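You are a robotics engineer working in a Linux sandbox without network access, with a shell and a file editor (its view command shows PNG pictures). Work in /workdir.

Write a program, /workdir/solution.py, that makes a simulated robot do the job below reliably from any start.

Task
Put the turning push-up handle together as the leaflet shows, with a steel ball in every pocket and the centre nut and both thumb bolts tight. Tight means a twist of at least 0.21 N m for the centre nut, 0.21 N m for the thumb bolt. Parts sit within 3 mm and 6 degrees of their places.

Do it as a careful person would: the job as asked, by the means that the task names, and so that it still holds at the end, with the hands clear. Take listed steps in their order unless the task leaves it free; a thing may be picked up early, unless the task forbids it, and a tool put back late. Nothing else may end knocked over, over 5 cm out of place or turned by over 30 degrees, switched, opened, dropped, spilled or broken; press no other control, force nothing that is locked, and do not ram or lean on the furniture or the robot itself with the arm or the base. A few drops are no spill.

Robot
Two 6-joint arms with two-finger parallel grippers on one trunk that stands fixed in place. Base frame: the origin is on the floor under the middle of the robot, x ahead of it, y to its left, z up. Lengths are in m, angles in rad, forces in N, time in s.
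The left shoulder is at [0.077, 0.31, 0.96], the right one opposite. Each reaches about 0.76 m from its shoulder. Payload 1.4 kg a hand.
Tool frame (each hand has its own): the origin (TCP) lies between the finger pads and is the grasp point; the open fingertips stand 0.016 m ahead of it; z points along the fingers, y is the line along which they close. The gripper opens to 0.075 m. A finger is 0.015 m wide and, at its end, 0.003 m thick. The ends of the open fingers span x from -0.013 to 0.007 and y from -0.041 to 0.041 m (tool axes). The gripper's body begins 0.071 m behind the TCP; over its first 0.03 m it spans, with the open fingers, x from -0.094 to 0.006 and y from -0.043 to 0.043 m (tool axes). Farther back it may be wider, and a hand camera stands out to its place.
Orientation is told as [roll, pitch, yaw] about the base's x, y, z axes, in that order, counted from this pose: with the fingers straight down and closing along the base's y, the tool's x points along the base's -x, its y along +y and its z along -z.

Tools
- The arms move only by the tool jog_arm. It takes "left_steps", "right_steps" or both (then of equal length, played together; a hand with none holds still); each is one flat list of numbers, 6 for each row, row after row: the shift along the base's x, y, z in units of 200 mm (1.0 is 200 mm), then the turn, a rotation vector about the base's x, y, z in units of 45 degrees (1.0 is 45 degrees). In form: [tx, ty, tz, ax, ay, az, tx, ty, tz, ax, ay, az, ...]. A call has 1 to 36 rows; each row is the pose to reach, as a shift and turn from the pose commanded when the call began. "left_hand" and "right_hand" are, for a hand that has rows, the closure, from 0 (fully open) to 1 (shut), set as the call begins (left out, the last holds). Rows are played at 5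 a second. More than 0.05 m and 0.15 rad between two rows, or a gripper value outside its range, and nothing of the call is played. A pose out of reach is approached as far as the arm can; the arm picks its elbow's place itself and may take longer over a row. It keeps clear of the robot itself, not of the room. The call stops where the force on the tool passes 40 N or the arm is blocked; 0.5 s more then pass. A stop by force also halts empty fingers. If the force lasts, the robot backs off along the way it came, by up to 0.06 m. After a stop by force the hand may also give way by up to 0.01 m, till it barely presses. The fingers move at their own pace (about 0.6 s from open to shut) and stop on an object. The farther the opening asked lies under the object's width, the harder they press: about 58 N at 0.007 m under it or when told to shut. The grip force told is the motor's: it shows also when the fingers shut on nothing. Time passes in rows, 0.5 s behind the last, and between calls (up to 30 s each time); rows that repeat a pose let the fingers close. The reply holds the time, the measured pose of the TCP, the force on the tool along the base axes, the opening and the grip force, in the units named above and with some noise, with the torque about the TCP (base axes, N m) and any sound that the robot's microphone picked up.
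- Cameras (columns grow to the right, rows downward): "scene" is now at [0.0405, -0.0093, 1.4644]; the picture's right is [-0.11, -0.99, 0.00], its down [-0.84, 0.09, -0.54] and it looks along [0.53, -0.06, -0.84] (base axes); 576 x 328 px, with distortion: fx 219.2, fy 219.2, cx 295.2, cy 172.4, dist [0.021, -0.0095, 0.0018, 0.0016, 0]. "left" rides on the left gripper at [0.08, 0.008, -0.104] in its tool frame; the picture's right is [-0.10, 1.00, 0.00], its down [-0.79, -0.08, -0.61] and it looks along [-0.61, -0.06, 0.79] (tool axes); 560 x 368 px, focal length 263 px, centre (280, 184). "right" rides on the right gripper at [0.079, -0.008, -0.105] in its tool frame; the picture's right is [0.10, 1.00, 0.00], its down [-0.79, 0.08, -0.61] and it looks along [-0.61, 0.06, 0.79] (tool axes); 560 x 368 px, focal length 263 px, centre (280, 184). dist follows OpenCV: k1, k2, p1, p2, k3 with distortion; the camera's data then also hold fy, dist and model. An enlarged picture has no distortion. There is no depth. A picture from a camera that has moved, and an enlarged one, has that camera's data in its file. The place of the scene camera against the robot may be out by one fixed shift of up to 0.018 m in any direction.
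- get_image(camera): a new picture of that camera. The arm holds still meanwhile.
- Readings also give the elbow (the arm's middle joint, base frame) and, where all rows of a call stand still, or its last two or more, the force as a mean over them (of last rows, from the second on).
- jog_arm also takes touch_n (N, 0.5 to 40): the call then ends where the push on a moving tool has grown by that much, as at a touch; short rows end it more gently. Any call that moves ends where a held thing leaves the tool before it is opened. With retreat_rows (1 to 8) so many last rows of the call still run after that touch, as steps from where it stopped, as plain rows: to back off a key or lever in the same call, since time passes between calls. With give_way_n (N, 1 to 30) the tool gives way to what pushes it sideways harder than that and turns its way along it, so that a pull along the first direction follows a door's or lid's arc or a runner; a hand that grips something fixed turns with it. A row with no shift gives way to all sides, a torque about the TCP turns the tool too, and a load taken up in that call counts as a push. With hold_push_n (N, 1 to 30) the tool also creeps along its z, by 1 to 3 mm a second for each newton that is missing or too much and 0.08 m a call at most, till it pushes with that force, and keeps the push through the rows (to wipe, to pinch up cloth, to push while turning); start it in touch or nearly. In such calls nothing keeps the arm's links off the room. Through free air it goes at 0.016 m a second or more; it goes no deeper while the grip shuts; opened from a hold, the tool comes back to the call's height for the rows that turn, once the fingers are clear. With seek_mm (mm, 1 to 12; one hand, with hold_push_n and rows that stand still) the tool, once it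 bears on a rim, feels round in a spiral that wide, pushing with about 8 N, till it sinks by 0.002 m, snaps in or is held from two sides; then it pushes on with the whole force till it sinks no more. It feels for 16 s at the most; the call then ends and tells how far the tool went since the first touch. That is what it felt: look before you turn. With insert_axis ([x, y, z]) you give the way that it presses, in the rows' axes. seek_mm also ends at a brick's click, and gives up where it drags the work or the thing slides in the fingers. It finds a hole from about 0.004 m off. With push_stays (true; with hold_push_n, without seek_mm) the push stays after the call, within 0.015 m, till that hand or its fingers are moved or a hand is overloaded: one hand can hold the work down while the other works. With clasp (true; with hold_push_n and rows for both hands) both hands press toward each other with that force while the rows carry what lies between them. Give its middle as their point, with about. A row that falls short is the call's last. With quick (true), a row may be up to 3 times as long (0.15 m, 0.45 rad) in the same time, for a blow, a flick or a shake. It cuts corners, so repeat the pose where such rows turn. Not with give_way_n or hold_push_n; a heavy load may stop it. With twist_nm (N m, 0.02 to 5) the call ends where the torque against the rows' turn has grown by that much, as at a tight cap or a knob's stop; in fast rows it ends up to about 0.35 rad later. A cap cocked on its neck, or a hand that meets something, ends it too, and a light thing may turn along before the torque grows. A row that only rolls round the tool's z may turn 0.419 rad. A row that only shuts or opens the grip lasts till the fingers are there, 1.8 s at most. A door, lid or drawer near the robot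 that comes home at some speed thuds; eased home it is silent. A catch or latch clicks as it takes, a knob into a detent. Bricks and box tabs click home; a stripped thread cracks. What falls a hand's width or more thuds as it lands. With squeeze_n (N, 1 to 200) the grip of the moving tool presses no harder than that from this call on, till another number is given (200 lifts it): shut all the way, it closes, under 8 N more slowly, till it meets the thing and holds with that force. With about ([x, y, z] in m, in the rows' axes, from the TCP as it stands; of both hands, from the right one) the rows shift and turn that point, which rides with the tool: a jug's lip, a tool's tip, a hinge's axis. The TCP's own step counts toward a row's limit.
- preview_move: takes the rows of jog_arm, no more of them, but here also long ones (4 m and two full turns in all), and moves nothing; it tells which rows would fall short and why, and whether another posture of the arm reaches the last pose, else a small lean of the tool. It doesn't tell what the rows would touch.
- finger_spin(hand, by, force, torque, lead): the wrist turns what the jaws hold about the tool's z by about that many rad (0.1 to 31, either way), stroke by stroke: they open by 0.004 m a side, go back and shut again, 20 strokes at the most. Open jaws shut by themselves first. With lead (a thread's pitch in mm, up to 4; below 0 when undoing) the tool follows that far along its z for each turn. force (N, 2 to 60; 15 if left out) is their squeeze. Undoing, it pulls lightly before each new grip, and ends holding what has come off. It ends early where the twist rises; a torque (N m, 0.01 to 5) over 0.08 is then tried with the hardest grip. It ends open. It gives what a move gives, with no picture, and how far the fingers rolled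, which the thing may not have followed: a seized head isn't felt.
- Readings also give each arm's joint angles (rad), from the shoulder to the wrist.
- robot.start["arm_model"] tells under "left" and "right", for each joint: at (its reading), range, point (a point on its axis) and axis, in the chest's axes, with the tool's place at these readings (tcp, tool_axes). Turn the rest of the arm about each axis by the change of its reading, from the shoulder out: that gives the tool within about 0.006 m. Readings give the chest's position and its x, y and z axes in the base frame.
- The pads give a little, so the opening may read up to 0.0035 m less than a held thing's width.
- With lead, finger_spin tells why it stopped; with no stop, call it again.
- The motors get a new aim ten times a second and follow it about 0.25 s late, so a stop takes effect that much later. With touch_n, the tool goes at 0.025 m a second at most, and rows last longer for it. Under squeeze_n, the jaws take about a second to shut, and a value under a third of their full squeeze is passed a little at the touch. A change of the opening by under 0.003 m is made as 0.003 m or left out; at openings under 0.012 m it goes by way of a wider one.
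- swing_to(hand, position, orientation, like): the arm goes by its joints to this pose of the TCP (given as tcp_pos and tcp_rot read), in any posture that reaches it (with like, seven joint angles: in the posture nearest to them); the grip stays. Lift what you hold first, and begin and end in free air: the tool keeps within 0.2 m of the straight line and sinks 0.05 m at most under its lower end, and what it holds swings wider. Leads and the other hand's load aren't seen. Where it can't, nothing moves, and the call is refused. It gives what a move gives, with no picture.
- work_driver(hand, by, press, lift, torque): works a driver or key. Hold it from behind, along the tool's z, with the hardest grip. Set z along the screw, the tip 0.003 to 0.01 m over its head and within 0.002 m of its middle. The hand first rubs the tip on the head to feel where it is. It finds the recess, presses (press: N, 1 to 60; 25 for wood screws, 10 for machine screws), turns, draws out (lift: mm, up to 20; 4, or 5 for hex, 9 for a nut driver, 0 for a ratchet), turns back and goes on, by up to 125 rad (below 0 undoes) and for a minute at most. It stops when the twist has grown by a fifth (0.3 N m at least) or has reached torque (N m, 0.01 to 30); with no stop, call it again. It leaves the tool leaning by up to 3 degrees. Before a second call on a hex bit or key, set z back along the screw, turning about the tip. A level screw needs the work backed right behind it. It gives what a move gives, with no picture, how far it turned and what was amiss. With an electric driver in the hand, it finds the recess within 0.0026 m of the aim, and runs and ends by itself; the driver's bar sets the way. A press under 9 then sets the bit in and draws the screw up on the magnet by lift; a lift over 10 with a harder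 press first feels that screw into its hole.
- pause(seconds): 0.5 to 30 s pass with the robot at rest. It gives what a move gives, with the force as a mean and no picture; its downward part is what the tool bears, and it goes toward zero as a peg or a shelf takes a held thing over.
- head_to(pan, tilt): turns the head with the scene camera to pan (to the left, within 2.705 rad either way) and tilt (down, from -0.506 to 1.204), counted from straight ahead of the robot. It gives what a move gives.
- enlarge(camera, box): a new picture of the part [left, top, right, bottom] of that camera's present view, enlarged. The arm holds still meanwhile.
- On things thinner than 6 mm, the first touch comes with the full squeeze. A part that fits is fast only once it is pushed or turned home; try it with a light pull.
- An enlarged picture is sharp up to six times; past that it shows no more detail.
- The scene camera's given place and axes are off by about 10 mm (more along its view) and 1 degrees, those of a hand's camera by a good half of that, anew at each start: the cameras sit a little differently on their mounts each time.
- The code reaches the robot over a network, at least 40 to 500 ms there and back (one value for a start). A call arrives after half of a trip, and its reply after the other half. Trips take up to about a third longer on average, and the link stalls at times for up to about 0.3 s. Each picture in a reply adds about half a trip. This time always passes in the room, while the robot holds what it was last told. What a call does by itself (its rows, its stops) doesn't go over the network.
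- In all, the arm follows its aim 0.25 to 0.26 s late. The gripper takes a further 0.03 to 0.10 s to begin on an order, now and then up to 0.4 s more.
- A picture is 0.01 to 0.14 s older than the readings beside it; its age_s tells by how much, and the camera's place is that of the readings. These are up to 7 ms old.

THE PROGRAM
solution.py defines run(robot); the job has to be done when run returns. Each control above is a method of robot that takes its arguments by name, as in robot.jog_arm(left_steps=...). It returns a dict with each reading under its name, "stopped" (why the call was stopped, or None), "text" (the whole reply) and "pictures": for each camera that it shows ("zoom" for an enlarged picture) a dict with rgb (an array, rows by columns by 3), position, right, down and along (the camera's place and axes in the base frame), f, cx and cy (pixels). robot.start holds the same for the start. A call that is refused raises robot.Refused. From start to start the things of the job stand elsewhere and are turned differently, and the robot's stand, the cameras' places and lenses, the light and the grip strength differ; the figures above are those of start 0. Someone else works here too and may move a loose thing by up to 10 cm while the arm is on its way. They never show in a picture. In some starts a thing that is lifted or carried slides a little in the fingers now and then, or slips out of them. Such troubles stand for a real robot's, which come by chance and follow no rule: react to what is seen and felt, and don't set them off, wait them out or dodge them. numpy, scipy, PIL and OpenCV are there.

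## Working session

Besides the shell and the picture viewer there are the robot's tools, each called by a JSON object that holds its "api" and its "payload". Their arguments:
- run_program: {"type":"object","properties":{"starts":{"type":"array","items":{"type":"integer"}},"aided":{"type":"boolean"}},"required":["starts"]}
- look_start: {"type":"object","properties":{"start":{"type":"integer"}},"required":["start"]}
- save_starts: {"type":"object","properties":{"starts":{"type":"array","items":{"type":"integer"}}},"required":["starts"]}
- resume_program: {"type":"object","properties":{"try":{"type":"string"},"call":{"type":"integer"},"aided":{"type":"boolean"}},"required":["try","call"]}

Start 0 reads:
clock: 0.0
left_tcp_pos: [0.2681, 0.4513, 1.0124]
left_tcp_rot: [0.019, 0.009, 0.0]
left_ft_force: [-0.3, -0.3, -0.5]
left_ft_torque: [-0.01, -0.03, -0.04]
left_finger_gap: 0.0749
left_grip_force: 0.0
left_joint angles: [-0.531, 0.086, 0.0, 1.609, 1.443, 1.592, -0.529]
left_elbow: [0.0971, 0.3211, 1.2229]
right_tcp_pos: [0.2849, -0.1738, 1.0258]
right_tcp_rot: [0.005, 0.0, 0.0]
right_ft_force: [0.7, 0.4, 0.2]
right_ft_torque: [0.02, -0.05, -0.01]
right_finger_gap: 0.0749
right_grip_force: 0.1
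right_joint angles: [0.436, 0.108, 0.0, 1.529, 1.503, 1.567, 0.436]
right_elbow: [0.1042, -0.2788, 1.222]
chest position: [-0.0001, 0.0001, 0.9599]
chest axes: [[1.0, -0.0004, 0.0], [0.0004, 1.0, 0.0], [0.0, 0.0, 1.0]]
head pan, tilt: [-0.106, 1.005]
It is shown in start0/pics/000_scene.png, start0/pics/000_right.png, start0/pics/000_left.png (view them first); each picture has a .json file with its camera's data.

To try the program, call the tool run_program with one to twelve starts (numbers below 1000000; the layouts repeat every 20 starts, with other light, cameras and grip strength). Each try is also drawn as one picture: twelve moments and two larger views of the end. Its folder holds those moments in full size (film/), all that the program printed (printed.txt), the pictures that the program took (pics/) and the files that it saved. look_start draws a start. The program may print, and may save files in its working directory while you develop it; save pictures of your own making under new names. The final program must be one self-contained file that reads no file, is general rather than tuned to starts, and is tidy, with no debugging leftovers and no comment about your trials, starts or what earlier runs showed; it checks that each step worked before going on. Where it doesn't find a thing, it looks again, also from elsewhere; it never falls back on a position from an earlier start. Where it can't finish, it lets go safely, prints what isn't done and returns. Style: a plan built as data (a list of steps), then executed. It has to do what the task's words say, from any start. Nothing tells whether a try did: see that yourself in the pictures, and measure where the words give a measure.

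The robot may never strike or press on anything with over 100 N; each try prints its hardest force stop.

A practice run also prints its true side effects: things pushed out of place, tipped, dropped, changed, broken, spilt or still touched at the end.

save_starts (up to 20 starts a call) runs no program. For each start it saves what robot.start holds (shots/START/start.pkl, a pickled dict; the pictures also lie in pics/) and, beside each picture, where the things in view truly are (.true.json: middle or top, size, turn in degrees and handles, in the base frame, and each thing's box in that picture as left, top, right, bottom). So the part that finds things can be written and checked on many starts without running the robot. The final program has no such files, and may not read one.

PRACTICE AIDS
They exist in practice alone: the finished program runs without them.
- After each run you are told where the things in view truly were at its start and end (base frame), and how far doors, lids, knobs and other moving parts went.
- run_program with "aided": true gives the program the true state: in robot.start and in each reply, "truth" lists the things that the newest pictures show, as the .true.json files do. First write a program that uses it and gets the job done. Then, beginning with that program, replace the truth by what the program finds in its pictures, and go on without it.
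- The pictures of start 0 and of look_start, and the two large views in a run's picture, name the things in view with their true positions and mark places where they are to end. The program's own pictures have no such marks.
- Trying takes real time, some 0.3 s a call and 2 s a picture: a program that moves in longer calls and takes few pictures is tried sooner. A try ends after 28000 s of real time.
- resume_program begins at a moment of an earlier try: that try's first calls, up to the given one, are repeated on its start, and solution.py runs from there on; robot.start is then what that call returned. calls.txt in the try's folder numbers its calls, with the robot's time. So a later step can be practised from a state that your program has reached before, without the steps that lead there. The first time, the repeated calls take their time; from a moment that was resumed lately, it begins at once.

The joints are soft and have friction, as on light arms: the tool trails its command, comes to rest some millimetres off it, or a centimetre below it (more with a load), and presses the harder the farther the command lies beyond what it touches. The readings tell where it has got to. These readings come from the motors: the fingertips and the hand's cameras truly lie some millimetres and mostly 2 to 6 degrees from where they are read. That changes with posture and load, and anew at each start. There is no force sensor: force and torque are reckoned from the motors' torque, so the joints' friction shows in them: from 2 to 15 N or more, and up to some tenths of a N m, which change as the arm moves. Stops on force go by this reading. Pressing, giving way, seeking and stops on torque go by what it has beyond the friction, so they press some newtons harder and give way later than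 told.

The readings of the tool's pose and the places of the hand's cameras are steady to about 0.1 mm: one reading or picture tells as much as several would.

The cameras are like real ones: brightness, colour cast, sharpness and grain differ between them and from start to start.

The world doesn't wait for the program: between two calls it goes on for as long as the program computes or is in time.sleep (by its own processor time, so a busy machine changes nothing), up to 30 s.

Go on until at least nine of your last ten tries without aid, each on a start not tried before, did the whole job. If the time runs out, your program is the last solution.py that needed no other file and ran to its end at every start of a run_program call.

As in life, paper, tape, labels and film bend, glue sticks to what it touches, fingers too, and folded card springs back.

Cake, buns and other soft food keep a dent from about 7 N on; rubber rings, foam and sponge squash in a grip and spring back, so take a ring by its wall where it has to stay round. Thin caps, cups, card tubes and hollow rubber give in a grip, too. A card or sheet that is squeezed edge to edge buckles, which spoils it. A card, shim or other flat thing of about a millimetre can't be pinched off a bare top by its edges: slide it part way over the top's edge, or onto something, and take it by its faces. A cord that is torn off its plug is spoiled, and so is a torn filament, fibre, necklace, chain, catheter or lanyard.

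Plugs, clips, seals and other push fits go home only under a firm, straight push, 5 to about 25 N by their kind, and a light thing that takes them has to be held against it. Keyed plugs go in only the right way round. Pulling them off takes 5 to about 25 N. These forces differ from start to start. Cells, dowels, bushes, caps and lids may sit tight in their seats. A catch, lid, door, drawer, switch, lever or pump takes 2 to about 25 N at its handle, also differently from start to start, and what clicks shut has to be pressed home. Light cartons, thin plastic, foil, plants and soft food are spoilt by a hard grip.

```bash
cd /workdir && ls -laR . | head -50 && cat start0/pics/*.json; nproc; free -g; python3 -c "import sys, numpy, scipy, cv2; print(sys.version, numpy.__version__, scipy.__version__, cv2.__version__)"
```

```text
.:
total 16
drwxr-xr-x  4 agent agent 4096 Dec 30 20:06 .
drwxr-xr-x 22 root  root  4096 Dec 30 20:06 ..
drwxr-xr-x  2 agent agent 4096 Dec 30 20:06 pics
drwxr-xr-x  3 agent agent 4096 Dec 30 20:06 start0

./pics:
total 8
drwxr-xr-x 2 agent agent 4096 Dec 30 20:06 .
drwxr-xr-x 4 agent agent 4096 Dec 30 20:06 ..

./start0:
total 12
drwxr-xr-x 3 agent agent 4096 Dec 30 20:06 .
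drwxr-xr-x 4 agent agent 4096 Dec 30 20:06 ..
drwxr-xr-x 2 agent agent 4096 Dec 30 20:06 pics

./start0/pics:
total 828
drwxr-xr-x 2 agent agent   4096 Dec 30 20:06 .
drwxr-xr-x 3 agent agent   4096 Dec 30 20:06 ..
-rw-r--r-- 1 agent agent    194 Jan  1  1970 000_left.json
-rw-r--r-- 1 agent agent 307681 Jan  1  1970 000_left.png
-rw-r--r-- 1 agent agent    196 Jan  1  1970 000_right.json
-rw-r--r-- 1 agent agent 261963 Jan  1  1970 000_right.png
-rw-r--r-- 1 agent agent    277 Jan  1  1970 000_scene.json
-rw-r--r-- 1 agent agent 251120 Jan  1  1970 000_scene.png
{"position": [0.1881, 0.457, 1.1176], "right": [0.095, 0.9953, 0.0179], "down": [0.7913, -0.0864, 0.6053], "along": [0.604, -0.0433, -0.7958], "f": 263.1, "cx": 280.0, "cy": 184.0, "age_s": 0.1}{"position": [0.2061, -0.1822, 1.13], "right": [-0.0996, 0.995, 0.0041], "down": [0.7862, 0.0761, 0.6133], "along": [0.6099, 0.0643, -0.7898], "f": 263.1, "cx": 280.0, "cy": 184.0, "age_s": 0.105}{"position": [0.0405, -0.0093, 1.4644], "right": [-0.1067, -0.9943, 0.0], "down": [-0.8395, 0.0901, -0.5358], "along": [0.5327, -0.0572, -0.8444], "f": 219.2, "cx": 295.2, "cy": 172.4, "fy": 219.2, "dist": [0.021, -0.0095, 0.0018, 0.0016, 0], "model": "radial", "age_s": 0.114}2
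               total        used        free      shared  buff/cache   available
Mem:               3           0           3           0           0           3
Swap:              0           0           0
3.13.15 (main, Aug  5 2026, 12:25:43) [GCC 15.3.0] 2.3.5 1.16.1 4.12.0
```

View /workdir/start0/pics/000_scene.png

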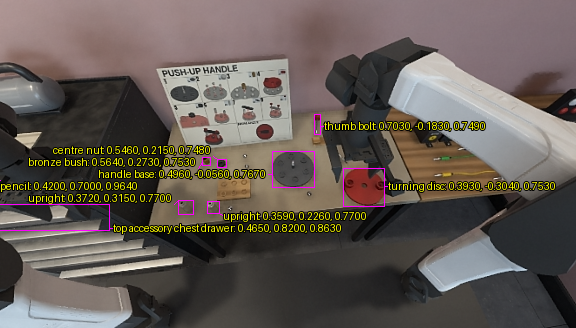

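View /workdir/start0/pics/000_right.png

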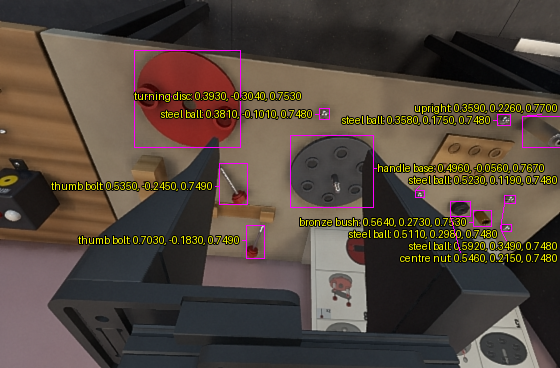

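View /workdir/start0/pics/000_left.png

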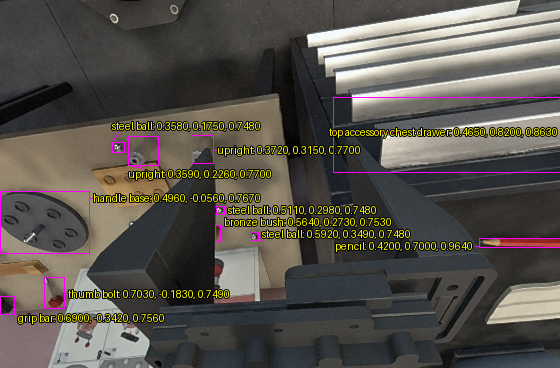

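{"api": "save_starts", "payload": {"starts": [0,1,2,3,4,5,6,7,8,9,10,11,12,13,14,15,16,17,18,19]}}

```text
shots/0: start.pkl, pics/000_scene.true.json, pics/000_right.true.json, pics/000_left.true.json
shots/1: start.pkl, pics/000_scene.true.json, pics/000_right.true.json, pics/000_left.true.json
shots/2: start.pkl, pics/000_scene.true.json, pics/000_right.true.json, pics/000_left.true.json
shots/3: start.pkl, pics/000_scene.true.json, pics/000_right.true.json, pics/000_left.true.json
shots/4: start.pkl, pics/000_scene.true.json, pics/000_right.true.json, pics/000_left.true.json
shots/5: start.pkl, pics/000_scene.true.json, pics/000_right.true.json, pics/000_left.true.json
shots/6: start.pkl, pics/000_scene.true.json, pics/000_right.true.json, pics/000_left.true.json
shots/7: start.pkl, pics/000_scene.true.json, pics/000_right.true.json, pics/000_left.true.json
shots/8: start.pkl, pics/000_scene.true.json, pics/000_right.true.json, pics/000_left.true.json
shots/9: start.pkl, pics/000_scene.true.json, pics/000_right.true.json, pics/000_left.true.json
shots/10: start.pkl, pics/000_scene.true.json, pics/000_right.true.json, pics/000_left.true.json
shots/11: start.pkl, pics/000_scene.true.json, pics/000_right.true.json, pics/000_left.true.json
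shots/12: start.pkl, pics/000_scene.true.json, pics/000_right.true.json, pics/000_left.true.json
shots/13: start.pkl, pics/000_scene.true.json, pics/000_right.true.json, pics/000_left.true.json
shots/14: start.pkl, pics/000_scene.true.json, pics/000_right.true.json, pics/000_left.true.json
shots/15: start.pkl, pics/000_scene.true.json, pics/000_right.true.json, pics/000_left.true.json
shots/16: start.pkl, pics/000_scene.true.json, pics/000_right.true.json, pics/000_left.true.json
shots/17: start.pkl, pics/000_scene.true.json, pics/000_right.true.json, pics/000_left.true.json
shots/18: start.pkl, pics/000_scene.true.json, pics/000_right.true.json, pics/000_left.true.json
shots/19: start.pkl, pics/000_scene.true.json, pics/000_right.true.json, pics/000_left.true.json
```

```bash
cd /workdir && cat > solution.py <<'EOF'
import numpy as np
from PIL import Image
def run(robot):
    print(robot.start.keys())
    print(robot.start['text'])
    print(robot.start['arm_model'])
    print(robot.start.get('truth'))
    print([a for a in dir(robot)])
    for box in ([150,50,300,150],[155,60,230,105],[220,60,295,105],[160,95,235,150],[220,95,295,150],[170,140,270,220],[260,130,400,220]):
        r=robot.enlarge(camera='scene',box=box)
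        print(r['text'], r['pictures']['zoom']['rgb'].shape)
EOF
```

```text
(no output)
```

{"api": "run_program", "payload": {"starts": [0], "aided": true}}

```text
start 0: the program ran to its end; ended at 3 s after 7 calls; force stops 0; side effects: none; picture: runs/002_start0/film.png
truly, at the start (base frame, m): handle base middle [0.496, -0.056, 0.767], turned -178.0 degrees; steel ball middle [0.523, 0.119, 0.748], turned -114.0 degrees; steel ball middle [0.511, 0.298, 0.748], turned -3.0 degrees; steel ball middle [0.358, 0.175, 0.748], turned 97.0 degrees; steel ball middle [0.592, 0.349, 0.748], turned -9.0 degrees; steel ball middle [0.381, -0.101, 0.748], turned -12.0 degrees; bronze bush middle [0.564, 0.273, 0.753], turned -140.0 degrees; turning disc middle [0.393, -0.304, 0.753], turned -101.0 degrees; grip bar middle [0.69, -0.342, 0.756], turned 179.0 degrees; upright middle [0.359, 0.226, 0.77], turned -38.0 degrees; upright middle [0.372, 0.315, 0.77], turned -49.0 degrees; centre nut middle [0.546, 0.215, 0.748], turned 9.0 degrees; thumb bolt middle [0.535, -0.245, 0.749], turned -174.0 degrees; thumb bolt middle [0.703, -0.183, 0.749], turned 167.0 degrees; pencil middle [0.42, 0.7, 0.964], turned -100.0 degrees; top accessory chest drawer middle [0.465, 0.82, 0.863], slid to 0.0 (shut 0.0, open 0.375)
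truly, at the end (base frame, m): handle base middle [0.496, -0.056, 0.767], turned -178.0 degrees; steel ball middle [0.523, 0.119, 0.748], turned -114.0 degrees; steel ball middle [0.511, 0.298, 0.748], turned -3.0 degrees; steel ball middle [0.358, 0.175, 0.748], turned 97.0 degrees; steel ball middle [0.592, 0.349, 0.748], turned -9.0 degrees; steel ball middle [0.381, -0.101, 0.748], turned -12.0 degrees; bronze bush middle [0.564, 0.273, 0.753], turned -140.0 degrees; turning disc middle [0.393, -0.304, 0.753], turned -101.0 degrees; grip bar middle [0.69, -0.342, 0.756], turned 179.0 degrees; upright middle [0.359, 0.226, 0.77], turned -38.0 degrees; upright middle [0.372, 0.315, 0.77], turned -49.0 degrees; centre nut middle [0.546, 0.215, 0.748], turned 9.0 degrees; thumb bolt middle [0.535, -0.245, 0.749], turned -174.0 degrees; thumb bolt middle [0.703, -0.183, 0.749], turned 167.0 degrees; pencil middle [0.42, 0.7, 0.964], turned -100.0 degrees; top accessory chest drawer middle [0.465, 0.82, 0.863], slid to 0.0 (shut 0.0, open 0.375)
truly, parts that move: top accessory chest drawer slides from 0 (shut) to 375 (open) mm: 0 at the start, 0 to 0 on the way, 0 at the end
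z': [0.74, 0.756]}, {'name': 'steel ball', 'centre': [0.381, -0.101, 0.748], 'size': [0.016, 0.016, 0.016], 'yaw': -12.0, 'tilt': 0, 'foot_top_z': [0.74, 0.756]}, {'name': 'bronze bush', 'centre': [0.564, 0.273, 0.753], 'size': [0.02, 0.02, 0.026], 'yaw': -140.0, 'tilt': 0, 'foot_top_z': [0.74, 0.766]}, {'name': 'turning disc', 'centre': [0.393, -0.304, 0.753], 'size': [0.148, 0.148, 0.026], 'yaw': -101.0, 'tilt': 0, 'foot_top_z': [0.74, 0.766]}, {'name': 'grip bar', 'centre': [0.69, -0.342, 0.756], 'size': [0.14, 0.033, 0.033], 'yaw': 179.0, 'tilt': 0, 'foot_top_z': [0.74, 0.773]}, {'name': 'upright', 'centre': [0.359, 0.226, 0.77], 'size': [0.022, 0.022, 0.061], 'yaw': -38.0, 'tilt': 0, 'foot_top_z': [0.74, 0.801]}, {'name': 'upright', 'centre': [0.372, 0.315, 0.77], 'size': [0.022, 0.022, 0.061], 'yaw': -49.0, 'tilt': 0, 'foot_top_z': [0.74, 0.801]}, {'name': 'centre nut', 'centre': [0.546, 0.215, 0.748], 'size': [0.031, 0.031, 0.017], 'yaw': 9.0, 'tilt': 0, 'foot_top_z': [0.74, 0.757]}, {'name': 'thumb bolt', 'centre': [0.535, -0.245, 0.749], 'size': [0.029, 0.029, 0.091], 'yaw': -174.0, 'tilt': 82, 'foot_top_z': [0.727, 0.771]}, {'name': 'thumb bolt', 'centre': [0.703, -0.183, 0.749], 'size': [0.029, 0.029, 0.091], 'yaw': 167.0, 'tilt': 82, 'foot_top_z': [0.728, 0.77]}, {'name': 'pencil', 'centre': [0.42, 0.7, 0.964], 'size': [0.172, 0.008, 0.008], 'yaw': -100.0, 'tilt': 0, 'foot_top_z': [0.96, 0.968]}, {'name': 'top accessory chest drawer', 'centre': [0.465, 0.82, 0.863], 'handles': [[0.305, 0.82, 0.912]], 'moves': 'slides', 'axis': [-1.0, 0.0, 0.0], 'now': 0.0, 'shut_open': [0.0, 0.375]}]
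['Refused', '__class__', '__delattr__', '__dict__', '__dir__', '__doc__', '__eq__', '__firstlineno__', '__format__', '__ge__', '__getattr__', '__getattribute__', '__getstate__', '__gt__', '__hash__', '__init__', '__init_subclass__', '__le__', '__lt__', '__module__', '__ne__', '__new__', '__reduce__', '__reduce_ex__', '__repr__', '__setattr__', '__sizeof__', '__static_attributes__', '__str__', '__subclasshook__', '__weakref__', '_answer', '_n', 'start']
3.27 times; it has an f, cx and cy of its own (326, 576, 3)
7.27 times; it has an f, cx and cy of its own (326, 576, 3)
7.27 times; it has an f, cx and cy of its own (326, 576, 3)
5.94 times; it has an f, cx and cy of its own (326, 576, 3)
5.93 times; it has an f, cx and cy of its own (326, 576, 3)
4.08 times; it has an f, cx and cy of its own (326, 576, 3)
3.63 times; it has an f, cx and cy of its own (326, 576, 3)
```

```bash
cd /workdir && ls -R runs/002_start0 shots/0; head -c 7000 runs/002_start0/printed.txt; cat runs/002_start0/calls.txt; cat shots/0/pics/000_scene.true.json
```

```text
runs/002_start0:
calls.txt
film
film.png
pics
printed.txt
solution.py

runs/002_start0/film:
00_0s.png
01_0s.png
02_0s.png
03_0s.png
04_0s.png
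05_0s.png
06_3s.png
07_3s.png
08_3s.png
09_3s.png
10_3s.png
11_3s.png

runs/002_start0/pics:
000_left.json
000_left.png
000_right.json
000_right.png
000_scene.json
000_scene.png
001_zoom.json
001_zoom.png
002_zoom.json
002_zoom.png
003_zoom.json
003_zoom.png
004_zoom.json
004_zoom.png
005_zoom.json
005_zoom.png
006_zoom.json
006_zoom.png
007_zoom.json
007_zoom.png

shots/0:
pics
start.pkl

shots/0/pics:
000_left.json
000_left.png
000_left.true.json
000_right.json
000_right.png
000_right.true.json
000_scene.json
000_scene.png
000_scene.true.json
dict_keys(['stopped', 'text', 'clock', 'left_tcp_pos', 'left_tcp_rot', 'left_ft_force', 'left_ft_torque', 'left_finger_gap', 'left_grip_force', 'left_joint angles', 'left_elbow', 'right_tcp_pos', 'right_tcp_rot', 'right_ft_force', 'right_ft_torque', 'right_finger_gap', 'right_grip_force', 'right_joint angles', 'right_elbow', 'chest position', 'chest axes', 'head pan, tilt', 'truth', 'pictures', 'arm_model'])
clock: 0.0
left_tcp_pos: [0.2681, 0.4513, 1.0124]
left_tcp_rot: [0.019, 0.009, 0.0]
left_ft_force: [-0.3, -0.3, -0.5]
left_ft_torque: [-0.01, -0.03, -0.04]
left_finger_gap: 0.0749
left_grip_force: 0.0
left_joint angles: [-0.531, 0.086, 0.0, 1.609, 1.443, 1.592, -0.529]
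left_elbow: [0.0971, 0.3211, 1.2229]
right_tcp_pos: [0.2849, -0.1738, 1.0258]
right_tcp_rot: [0.005, 0.0, 0.0]
right_ft_force: [0.7, 0.4, 0.2]
right_ft_torque: [0.02, -0.05, -0.01]
right_finger_gap: 0.0749
right_grip_force: 0.1
right_joint angles: [0.436, 0.108, 0.0, 1.529, 1.503, 1.567, 0.436]
right_elbow: [0.1042, -0.2788, 1.222]
chest position: [-0.0001, 0.0001, 0.9599]
chest axes: [[1.0, -0.0004, 0.0], [0.0004, 1.0, 0.0], [0.0, 0.0, 1.0]]
head pan, tilt: [-0.106, 1.005]
{'left': {'at': [-0.52971, 0.08587, 0.0, 1.60919, 1.44374, 1.59139, -0.52883], 'range': [[-2.58309, 3.01942], [-1.53589, 2.05949], [0.0, 0.0], [0.03491, 3.05433], [-1.53589, 1.53589], [0.03491, 3.10669], [-2.05949, 2.05949]], 'point': [[0.06, 0.3, -0.0409], [0.0773, 0.3101, 0.0], [0.0773, 0.3101, 0.0], [0.0968, 0.3215, 0.263], [0.313, 0.4481, 0.2922], [0.3473, 0.4682, 0.2183], [0.3129, 0.4489, 0.1829]], 'axis': [[0.0, 0.0, -1.0], [-0.5053, 0.8629, 0.0], [0.0, 0.0, 0.0], [-0.5053, 0.8629, 0.0], [-0.5053, 0.8629, 0.0], [0.8629, 0.5053, 0.0028], [0.0079, -0.0191, 0.9998]], 'slides': [False, False, False, False, False, False, False], 'tcp': [0.2679, 0.4514, 0.0523], 'tool_axes': [[-1.0, -0.0011, 0.0079], [-0.0009, 0.9998, 0.0191], [-0.0079, 0.0191, -0.9998]]}, 'right': {'at': [0.4372, 0.10838, 0.0, 1.52838, 1.50308, 1.56661, 0.43686], 'range': [[-2.58309, 3.01942], [-1.53589, 2.05949], [0.0, 0.0], [0.03491, 3.05433], [-1.53589, 1.53589], [0.03491, 3.10669], [-2.05949, 2.05949]], 'point': [[0.06, -0.3, -0.0409], [0.0781, -0.2915, 0.0], [0.0781, -0.2915, 0.0], [0.104, -0.2794, 0.2625], [0.329, -0.1743, 0.3062], [0.3649, -0.1575, 0.2322], [0.3291, -0.1741, 0.1969]], 'axis': [[0.0, 0.0, 1.0], [-0.4234, 0.906, 0.0], [0.0, 0.0, 0.0], [-0.4234, 0.906, 0.0], [-0.4234, 0.906, 0.0], [-0.906, -0.4234, -0.0017], [-0.0002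, 0.0045, -1.0]], 'slides': [False, False, False, False, False, False, False], 'tcp': [0.2851, -0.1735, 0.0659], 'tool_axes': [[-1.0, -0.0003, 0.0002], [-0.0002, 1.0, 0.0045], [-0.0002, 0.0045, -1.0]]}}
[{'name': 'handle base', 'centre': [0.496, -0.056, 0.767], 'size': [0.16, 0.16, 0.054], 'yaw': -178.0, 'tilt': 0, 'foot_top_z': [0.74, 0.794]}, {'name': 'steel ball', 'centre': [0.523, 0.119, 0.748], 'size': [0.016, 0.016, 0.016], 'yaw': -114.0, 'tilt': 0, 'foot_top_z': [0.74, 0.756]}, {'name': 'steel ball', 'centre': [0.511, 0.298, 0.748], 'size': [0.016, 0.016, 0.016], 'yaw': -3.0, 'tilt': 0, 'foot_top_z': [0.74, 0.756]}, {'name': 'steel ball', 'centre': [0.358, 0.175, 0.748], 'size': [0.016, 0.016, 0.016], 'yaw': 97.0, 'tilt': 0, 'foot_top_z': [0.74, 0.756]}, {'name': 'steel ball', 'centre': [0.592, 0.349, 0.748], 'size': [0.016, 0.016, 0.016], 'yaw': -9.0, 'tilt': 0, 'foot_top_z': [0.74, 0.756]}, {'name': 'steel ball', 'centre': [0.381, -0.101, 0.748], 'size': [0.016, 0.016, 0.016], 'yaw': -12.0, 'tilt': 0, 'foot_top_z': [0.74, 0.756]}, {'name': 'bronze bush', 'centre': [0.564, 0.273, 0.753], 'size': [0.02, 0.02, 0.026], 'yaw': -140.0, 'tilt': 0, 'foot_top_z': [0.74, 0.766]}, {'name': 'turning disc', 'centre': [0.393, -0.304, 0.753], 'size': [0.148, 0.148, 0.026], 'yaw': -101.0, 'tilt': 0, 'foot_top_z': [0.74, 0.766]}, {'name': 'grip bar', 'centre': [0.69, -0.342, 0.756], 'size': [0.14, 0.033, 0.033], 'yaw': 179.0, 'tilt': 0, 'foot_top_z': [0.74, 0.773]}, {'name': 'upright', 'centre': [0.359, 0.226, 0.77], 'size': [0.022, 0.022, 0.061], 'yaw': -38.0, 'tilt': 0, 'foot_top_z': [0.74, 0.801]}, {'name': 'upright', 'centre': [0.372, 0.315, 0.77], 'size': [0.022, 0.022, 0.061], 'yaw': -49.0, 'tilt': 0, 'foot_top_z': [0.74, 0.801]}, {'name': 'centre nut', 'centre': [0.546, 0.215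, 0.748], 'size': [0.031, 0.031, 0.017], 'yaw': 9.0, 'tilt': 0, 'foot_top_z': [0.74, 0.757]}, {'name': 'thumb bolt', 'centre': [0.535, -0.245, 0.749], 'size': [0.029, 0.029, 0.091], 'yaw': -174.0, 'tilt': 82, 'foot_top_z': [0.727, 0.771]}, {'name': 'thumb bolt', 'centre': [0.703, -0.183, 0.749], 'size': [0.029, 0.029, 0.091], 'yaw': 167.0, 'tilt': 82, 'foot_top_z': [0.728, 0.77]}, {'name': 'pencil', 'centre': [0.42, 0.7, 0.964], 'size': [0.172, 0.008, 0.008], 'yaw': -100.0, 'tilt': 0, 'foot_top_z': [0.96, 0.968]}, {'name': 'top accessory chest drawer', 'centre': [0.465, 0.82, 0.863], 'handles': [[0.305, 0.82, 0.912]], 'moves': 'slides', 'axis': [-1.0, 0.0, 0.0], 'now': 0.0, 'shut_open': [0.0, 0.375]}]
['Refused', '__class__', '__delattr__', '__dict__', '__dir__', '__doc__', '__eq__', '__firstlineno__', '__format__', '__ge__', '__getattr__', '__getattribute__', '__getstate__', '__gt__', '__hash__', '__init__', '__init_subclass__', '__le__', '__lt__', '__module__', '__ne__', '__new__', '__reduce__', '__reduce_ex__', '__repr__', '__setattr__', '__sizeof__', '__static_attributes__', '__str__', '__subclasshook__', '__weakref__', '_answer', '_n', 'start']
3.27 times; it has an f, cx and cy of its own (326, 576, 3)
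7.27 times; it has an f, cx and cy of its own (326, 576, 3)
7.27 times; it has an f, cx and cy of its own (326, 576, 3)
5.94 times; it has an f, cx and cy of its own (326, 576, 3)
5.93 times; it has an f, cx and cy of its own (326, 576, 3)
4.08 times; it has an f, cx and cy of its own (326, 576, 3)
3.63 times; it has an f, cx and cy of its own (326, 576, 3)
1 0.2 s enlarge
2 0.6 s enlarge
3 1.0 s enlarge
4 1.3 s enlarge
5 1.7 s enlarge
6 2.0 s enlarge
7 2.4 s enlarge
{"time_s": 0.0, "things": [{"name": "handle base", "centre": [0.496, -0.056, 0.767], "size": [0.16, 0.16, 0.054], "yaw": -178.0, "tilt": 0, "foot_top_z": [0.74, 0.794], "box": [272, 151, 314, 187]}, {"name": "steel ball", "centre": [0.523, 0.119, 0.748], "size": [0.016, 0.016, 0.016], "yaw": -114.0, "tilt": 0, "foot_top_z": [0.74, 0.756]}, {"name": "steel ball", "centre": [0.511, 0.298, 0.748], "size": [0.016, 0.016, 0.016], "yaw": -3.0, "tilt": 0, "foot_top_z": [0.74, 0.756]}, {"name": "steel ball", "centre": [0.358, 0.175, 0.748], "size": [0.016, 0.016, 0.016], "yaw": 97.0, "tilt": 0, "foot_top_z": [0.74, 0.756]}, {"name": "steel ball", "centre": [0.592, 0.349, 0.748], "size": [0.016, 0.016, 0.016], "yaw": -9.0, "tilt": 0, "foot_top_z": [0.74, 0.756]}, {"name": "steel ball", "centre": [0.381, -0.101, 0.748], "size": [0.016, 0.016, 0.016], "yaw": -12.0, "tilt": 0, "foot_top_z": [0.74, 0.756]}, {"name": "bronze bush", "centre": [0.564, 0.273, 0.753], "size": [0.02, 0.02, 0.026], "yaw": -140.0, "tilt": 0, "foot_top_z": [0.74, 0.766], "box": [202, 157, 210, 165]}, {"name": "turning disc", "centre": [0.393, -0.304, 0.753], "size": [0.148, 0.148, 0.026], "yaw": -101.0, "tilt": 0, "foot_top_z": [0.74, 0.766], "box": [343, 168, 384, 206]}, {"name": "grip bar", "centre": [0.69, -0.342, 0.756], "size": [0.14, 0.033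, 0.033], "yaw": 179.0, "tilt": 0, "foot_top_z": [0.74, 0.773]}, {"name": "upright", "centre": [0.359, 0.226, 0.77], "size": [0.022, 0.022, 0.061], "yaw": -38.0, "tilt": 0, "foot_top_z": [0.74, 0.801], "box": [207, 201, 219, 213]}, {"name": "upright", "centre": [0.372, 0.315, 0.77], "size": [0.022, 0.022, 0.061], "yaw": -49.0, "tilt": 0, "foot_top_z": [0.74, 0.801], "box": [178, 200, 193, 214]}, {"name": "centre nut", "centre": [0.546, 0.215, 0.748], "size": [0.031, 0.031, 0.017], "yaw": 9.0, "tilt": 0, "foot_top_z": [0.74, 0.757], "box": [217, 159, 226, 167]}, {"name": "thumb bolt", "centre": [0.535, -0.245, 0.749], "size": [0.029, 0.029, 0.091], "yaw": -174.0, "tilt": 82, "foot_top_z": [0.727, 0.771]}, {"name": "thumb bolt", "centre": [0.703, -0.183, 0.749], "size": [0.029, 0.029, 0.091], "yaw": 167.0, "tilt": 82, "foot_top_z": [0.728, 0.77], "box": [314, 114, 320, 134]}, {"name": "pencil", "centre": [0.42, 0.7, 0.964], "size": [0.172, 0.008, 0.008], "yaw": -100.0, "tilt": 0, "foot_top_z": [0.96, 0.968], "box": [-16, 173, -1, 178]}, {"name": "top accessory chest drawer", "centre": [0.465, 0.82, 0.863], "handles": [[0.305, 0.82, 0.912]], "moves": "slides", "axis": [-1.0, 0.0, 0.0], "now": 0.0, "shut_open": [0.0, 0.375], "box": [-16, 204, 109, 230]}]}
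```

View /workdir/runs/002_start0/film.png

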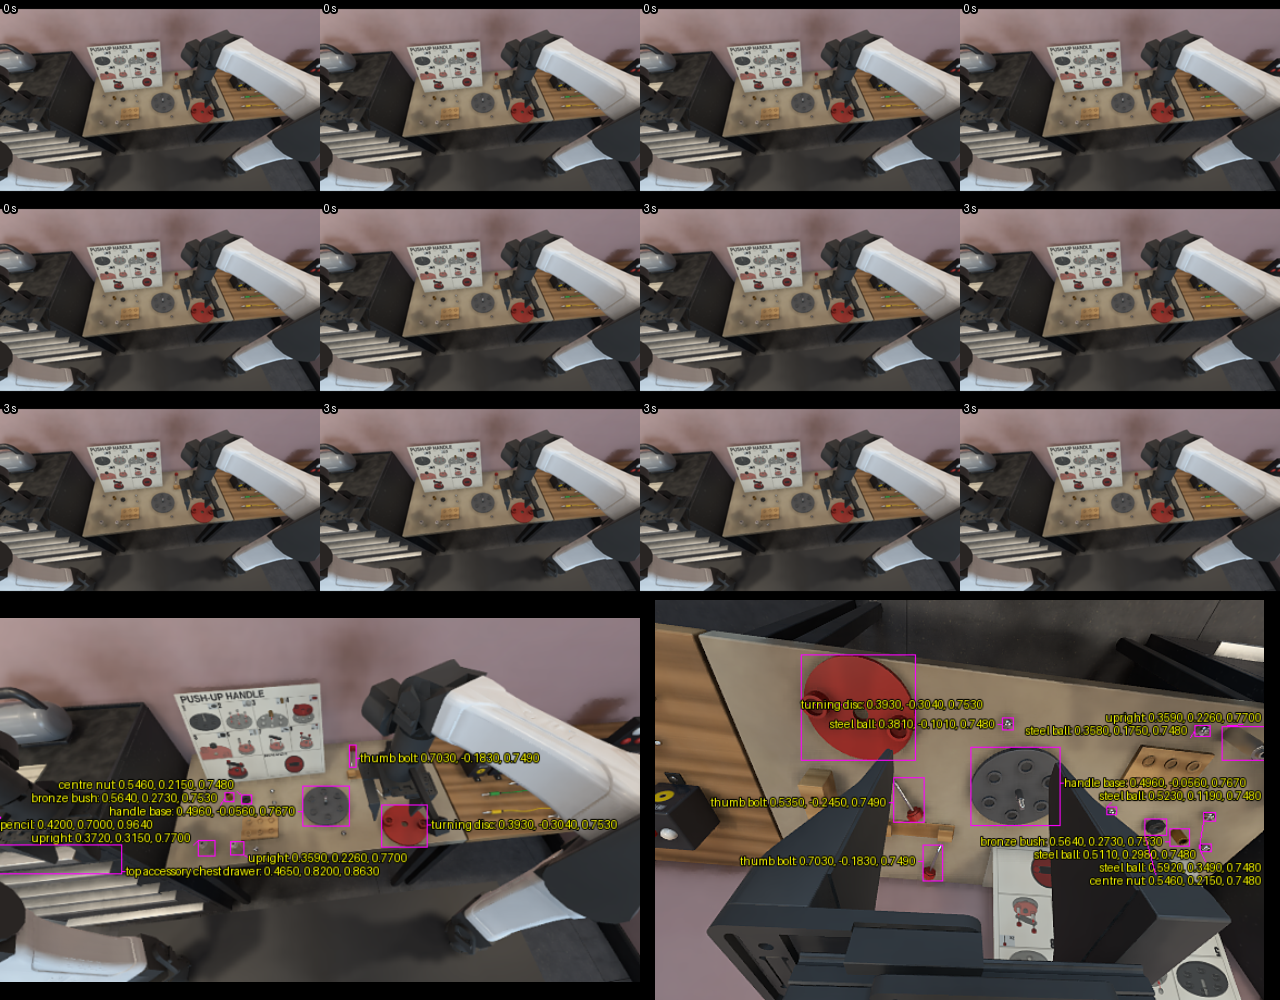

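```bash
cd /workdir && python3 -c "
from PIL import Image
ims=[Image.open(f'runs/002_start0/pics/00{i}_zoom.png') for i in range(1,8)]
W=Image.new('RGB',(576*2,326*2))
for k,i in enumerate([1,2,3,4]): W.paste(ims[i],((k%2)*576,(k//2)*326))
W=W.resize((W.width*3//2,W.height*3//2),Image.LANCZOS);W.save('pics/leaf.png')
W=Image.new('RGB',(576*2,326*2))
for k,i in enumerate([0,5,6]): W.paste(ims[i],((k%2)*576,(k//2)*326))
W=W.resize((W.width*3//2,W.height*3//2),Image.LANCZOS);W.save('pics/leaf2.png')
"
```

```text
(no output)
```

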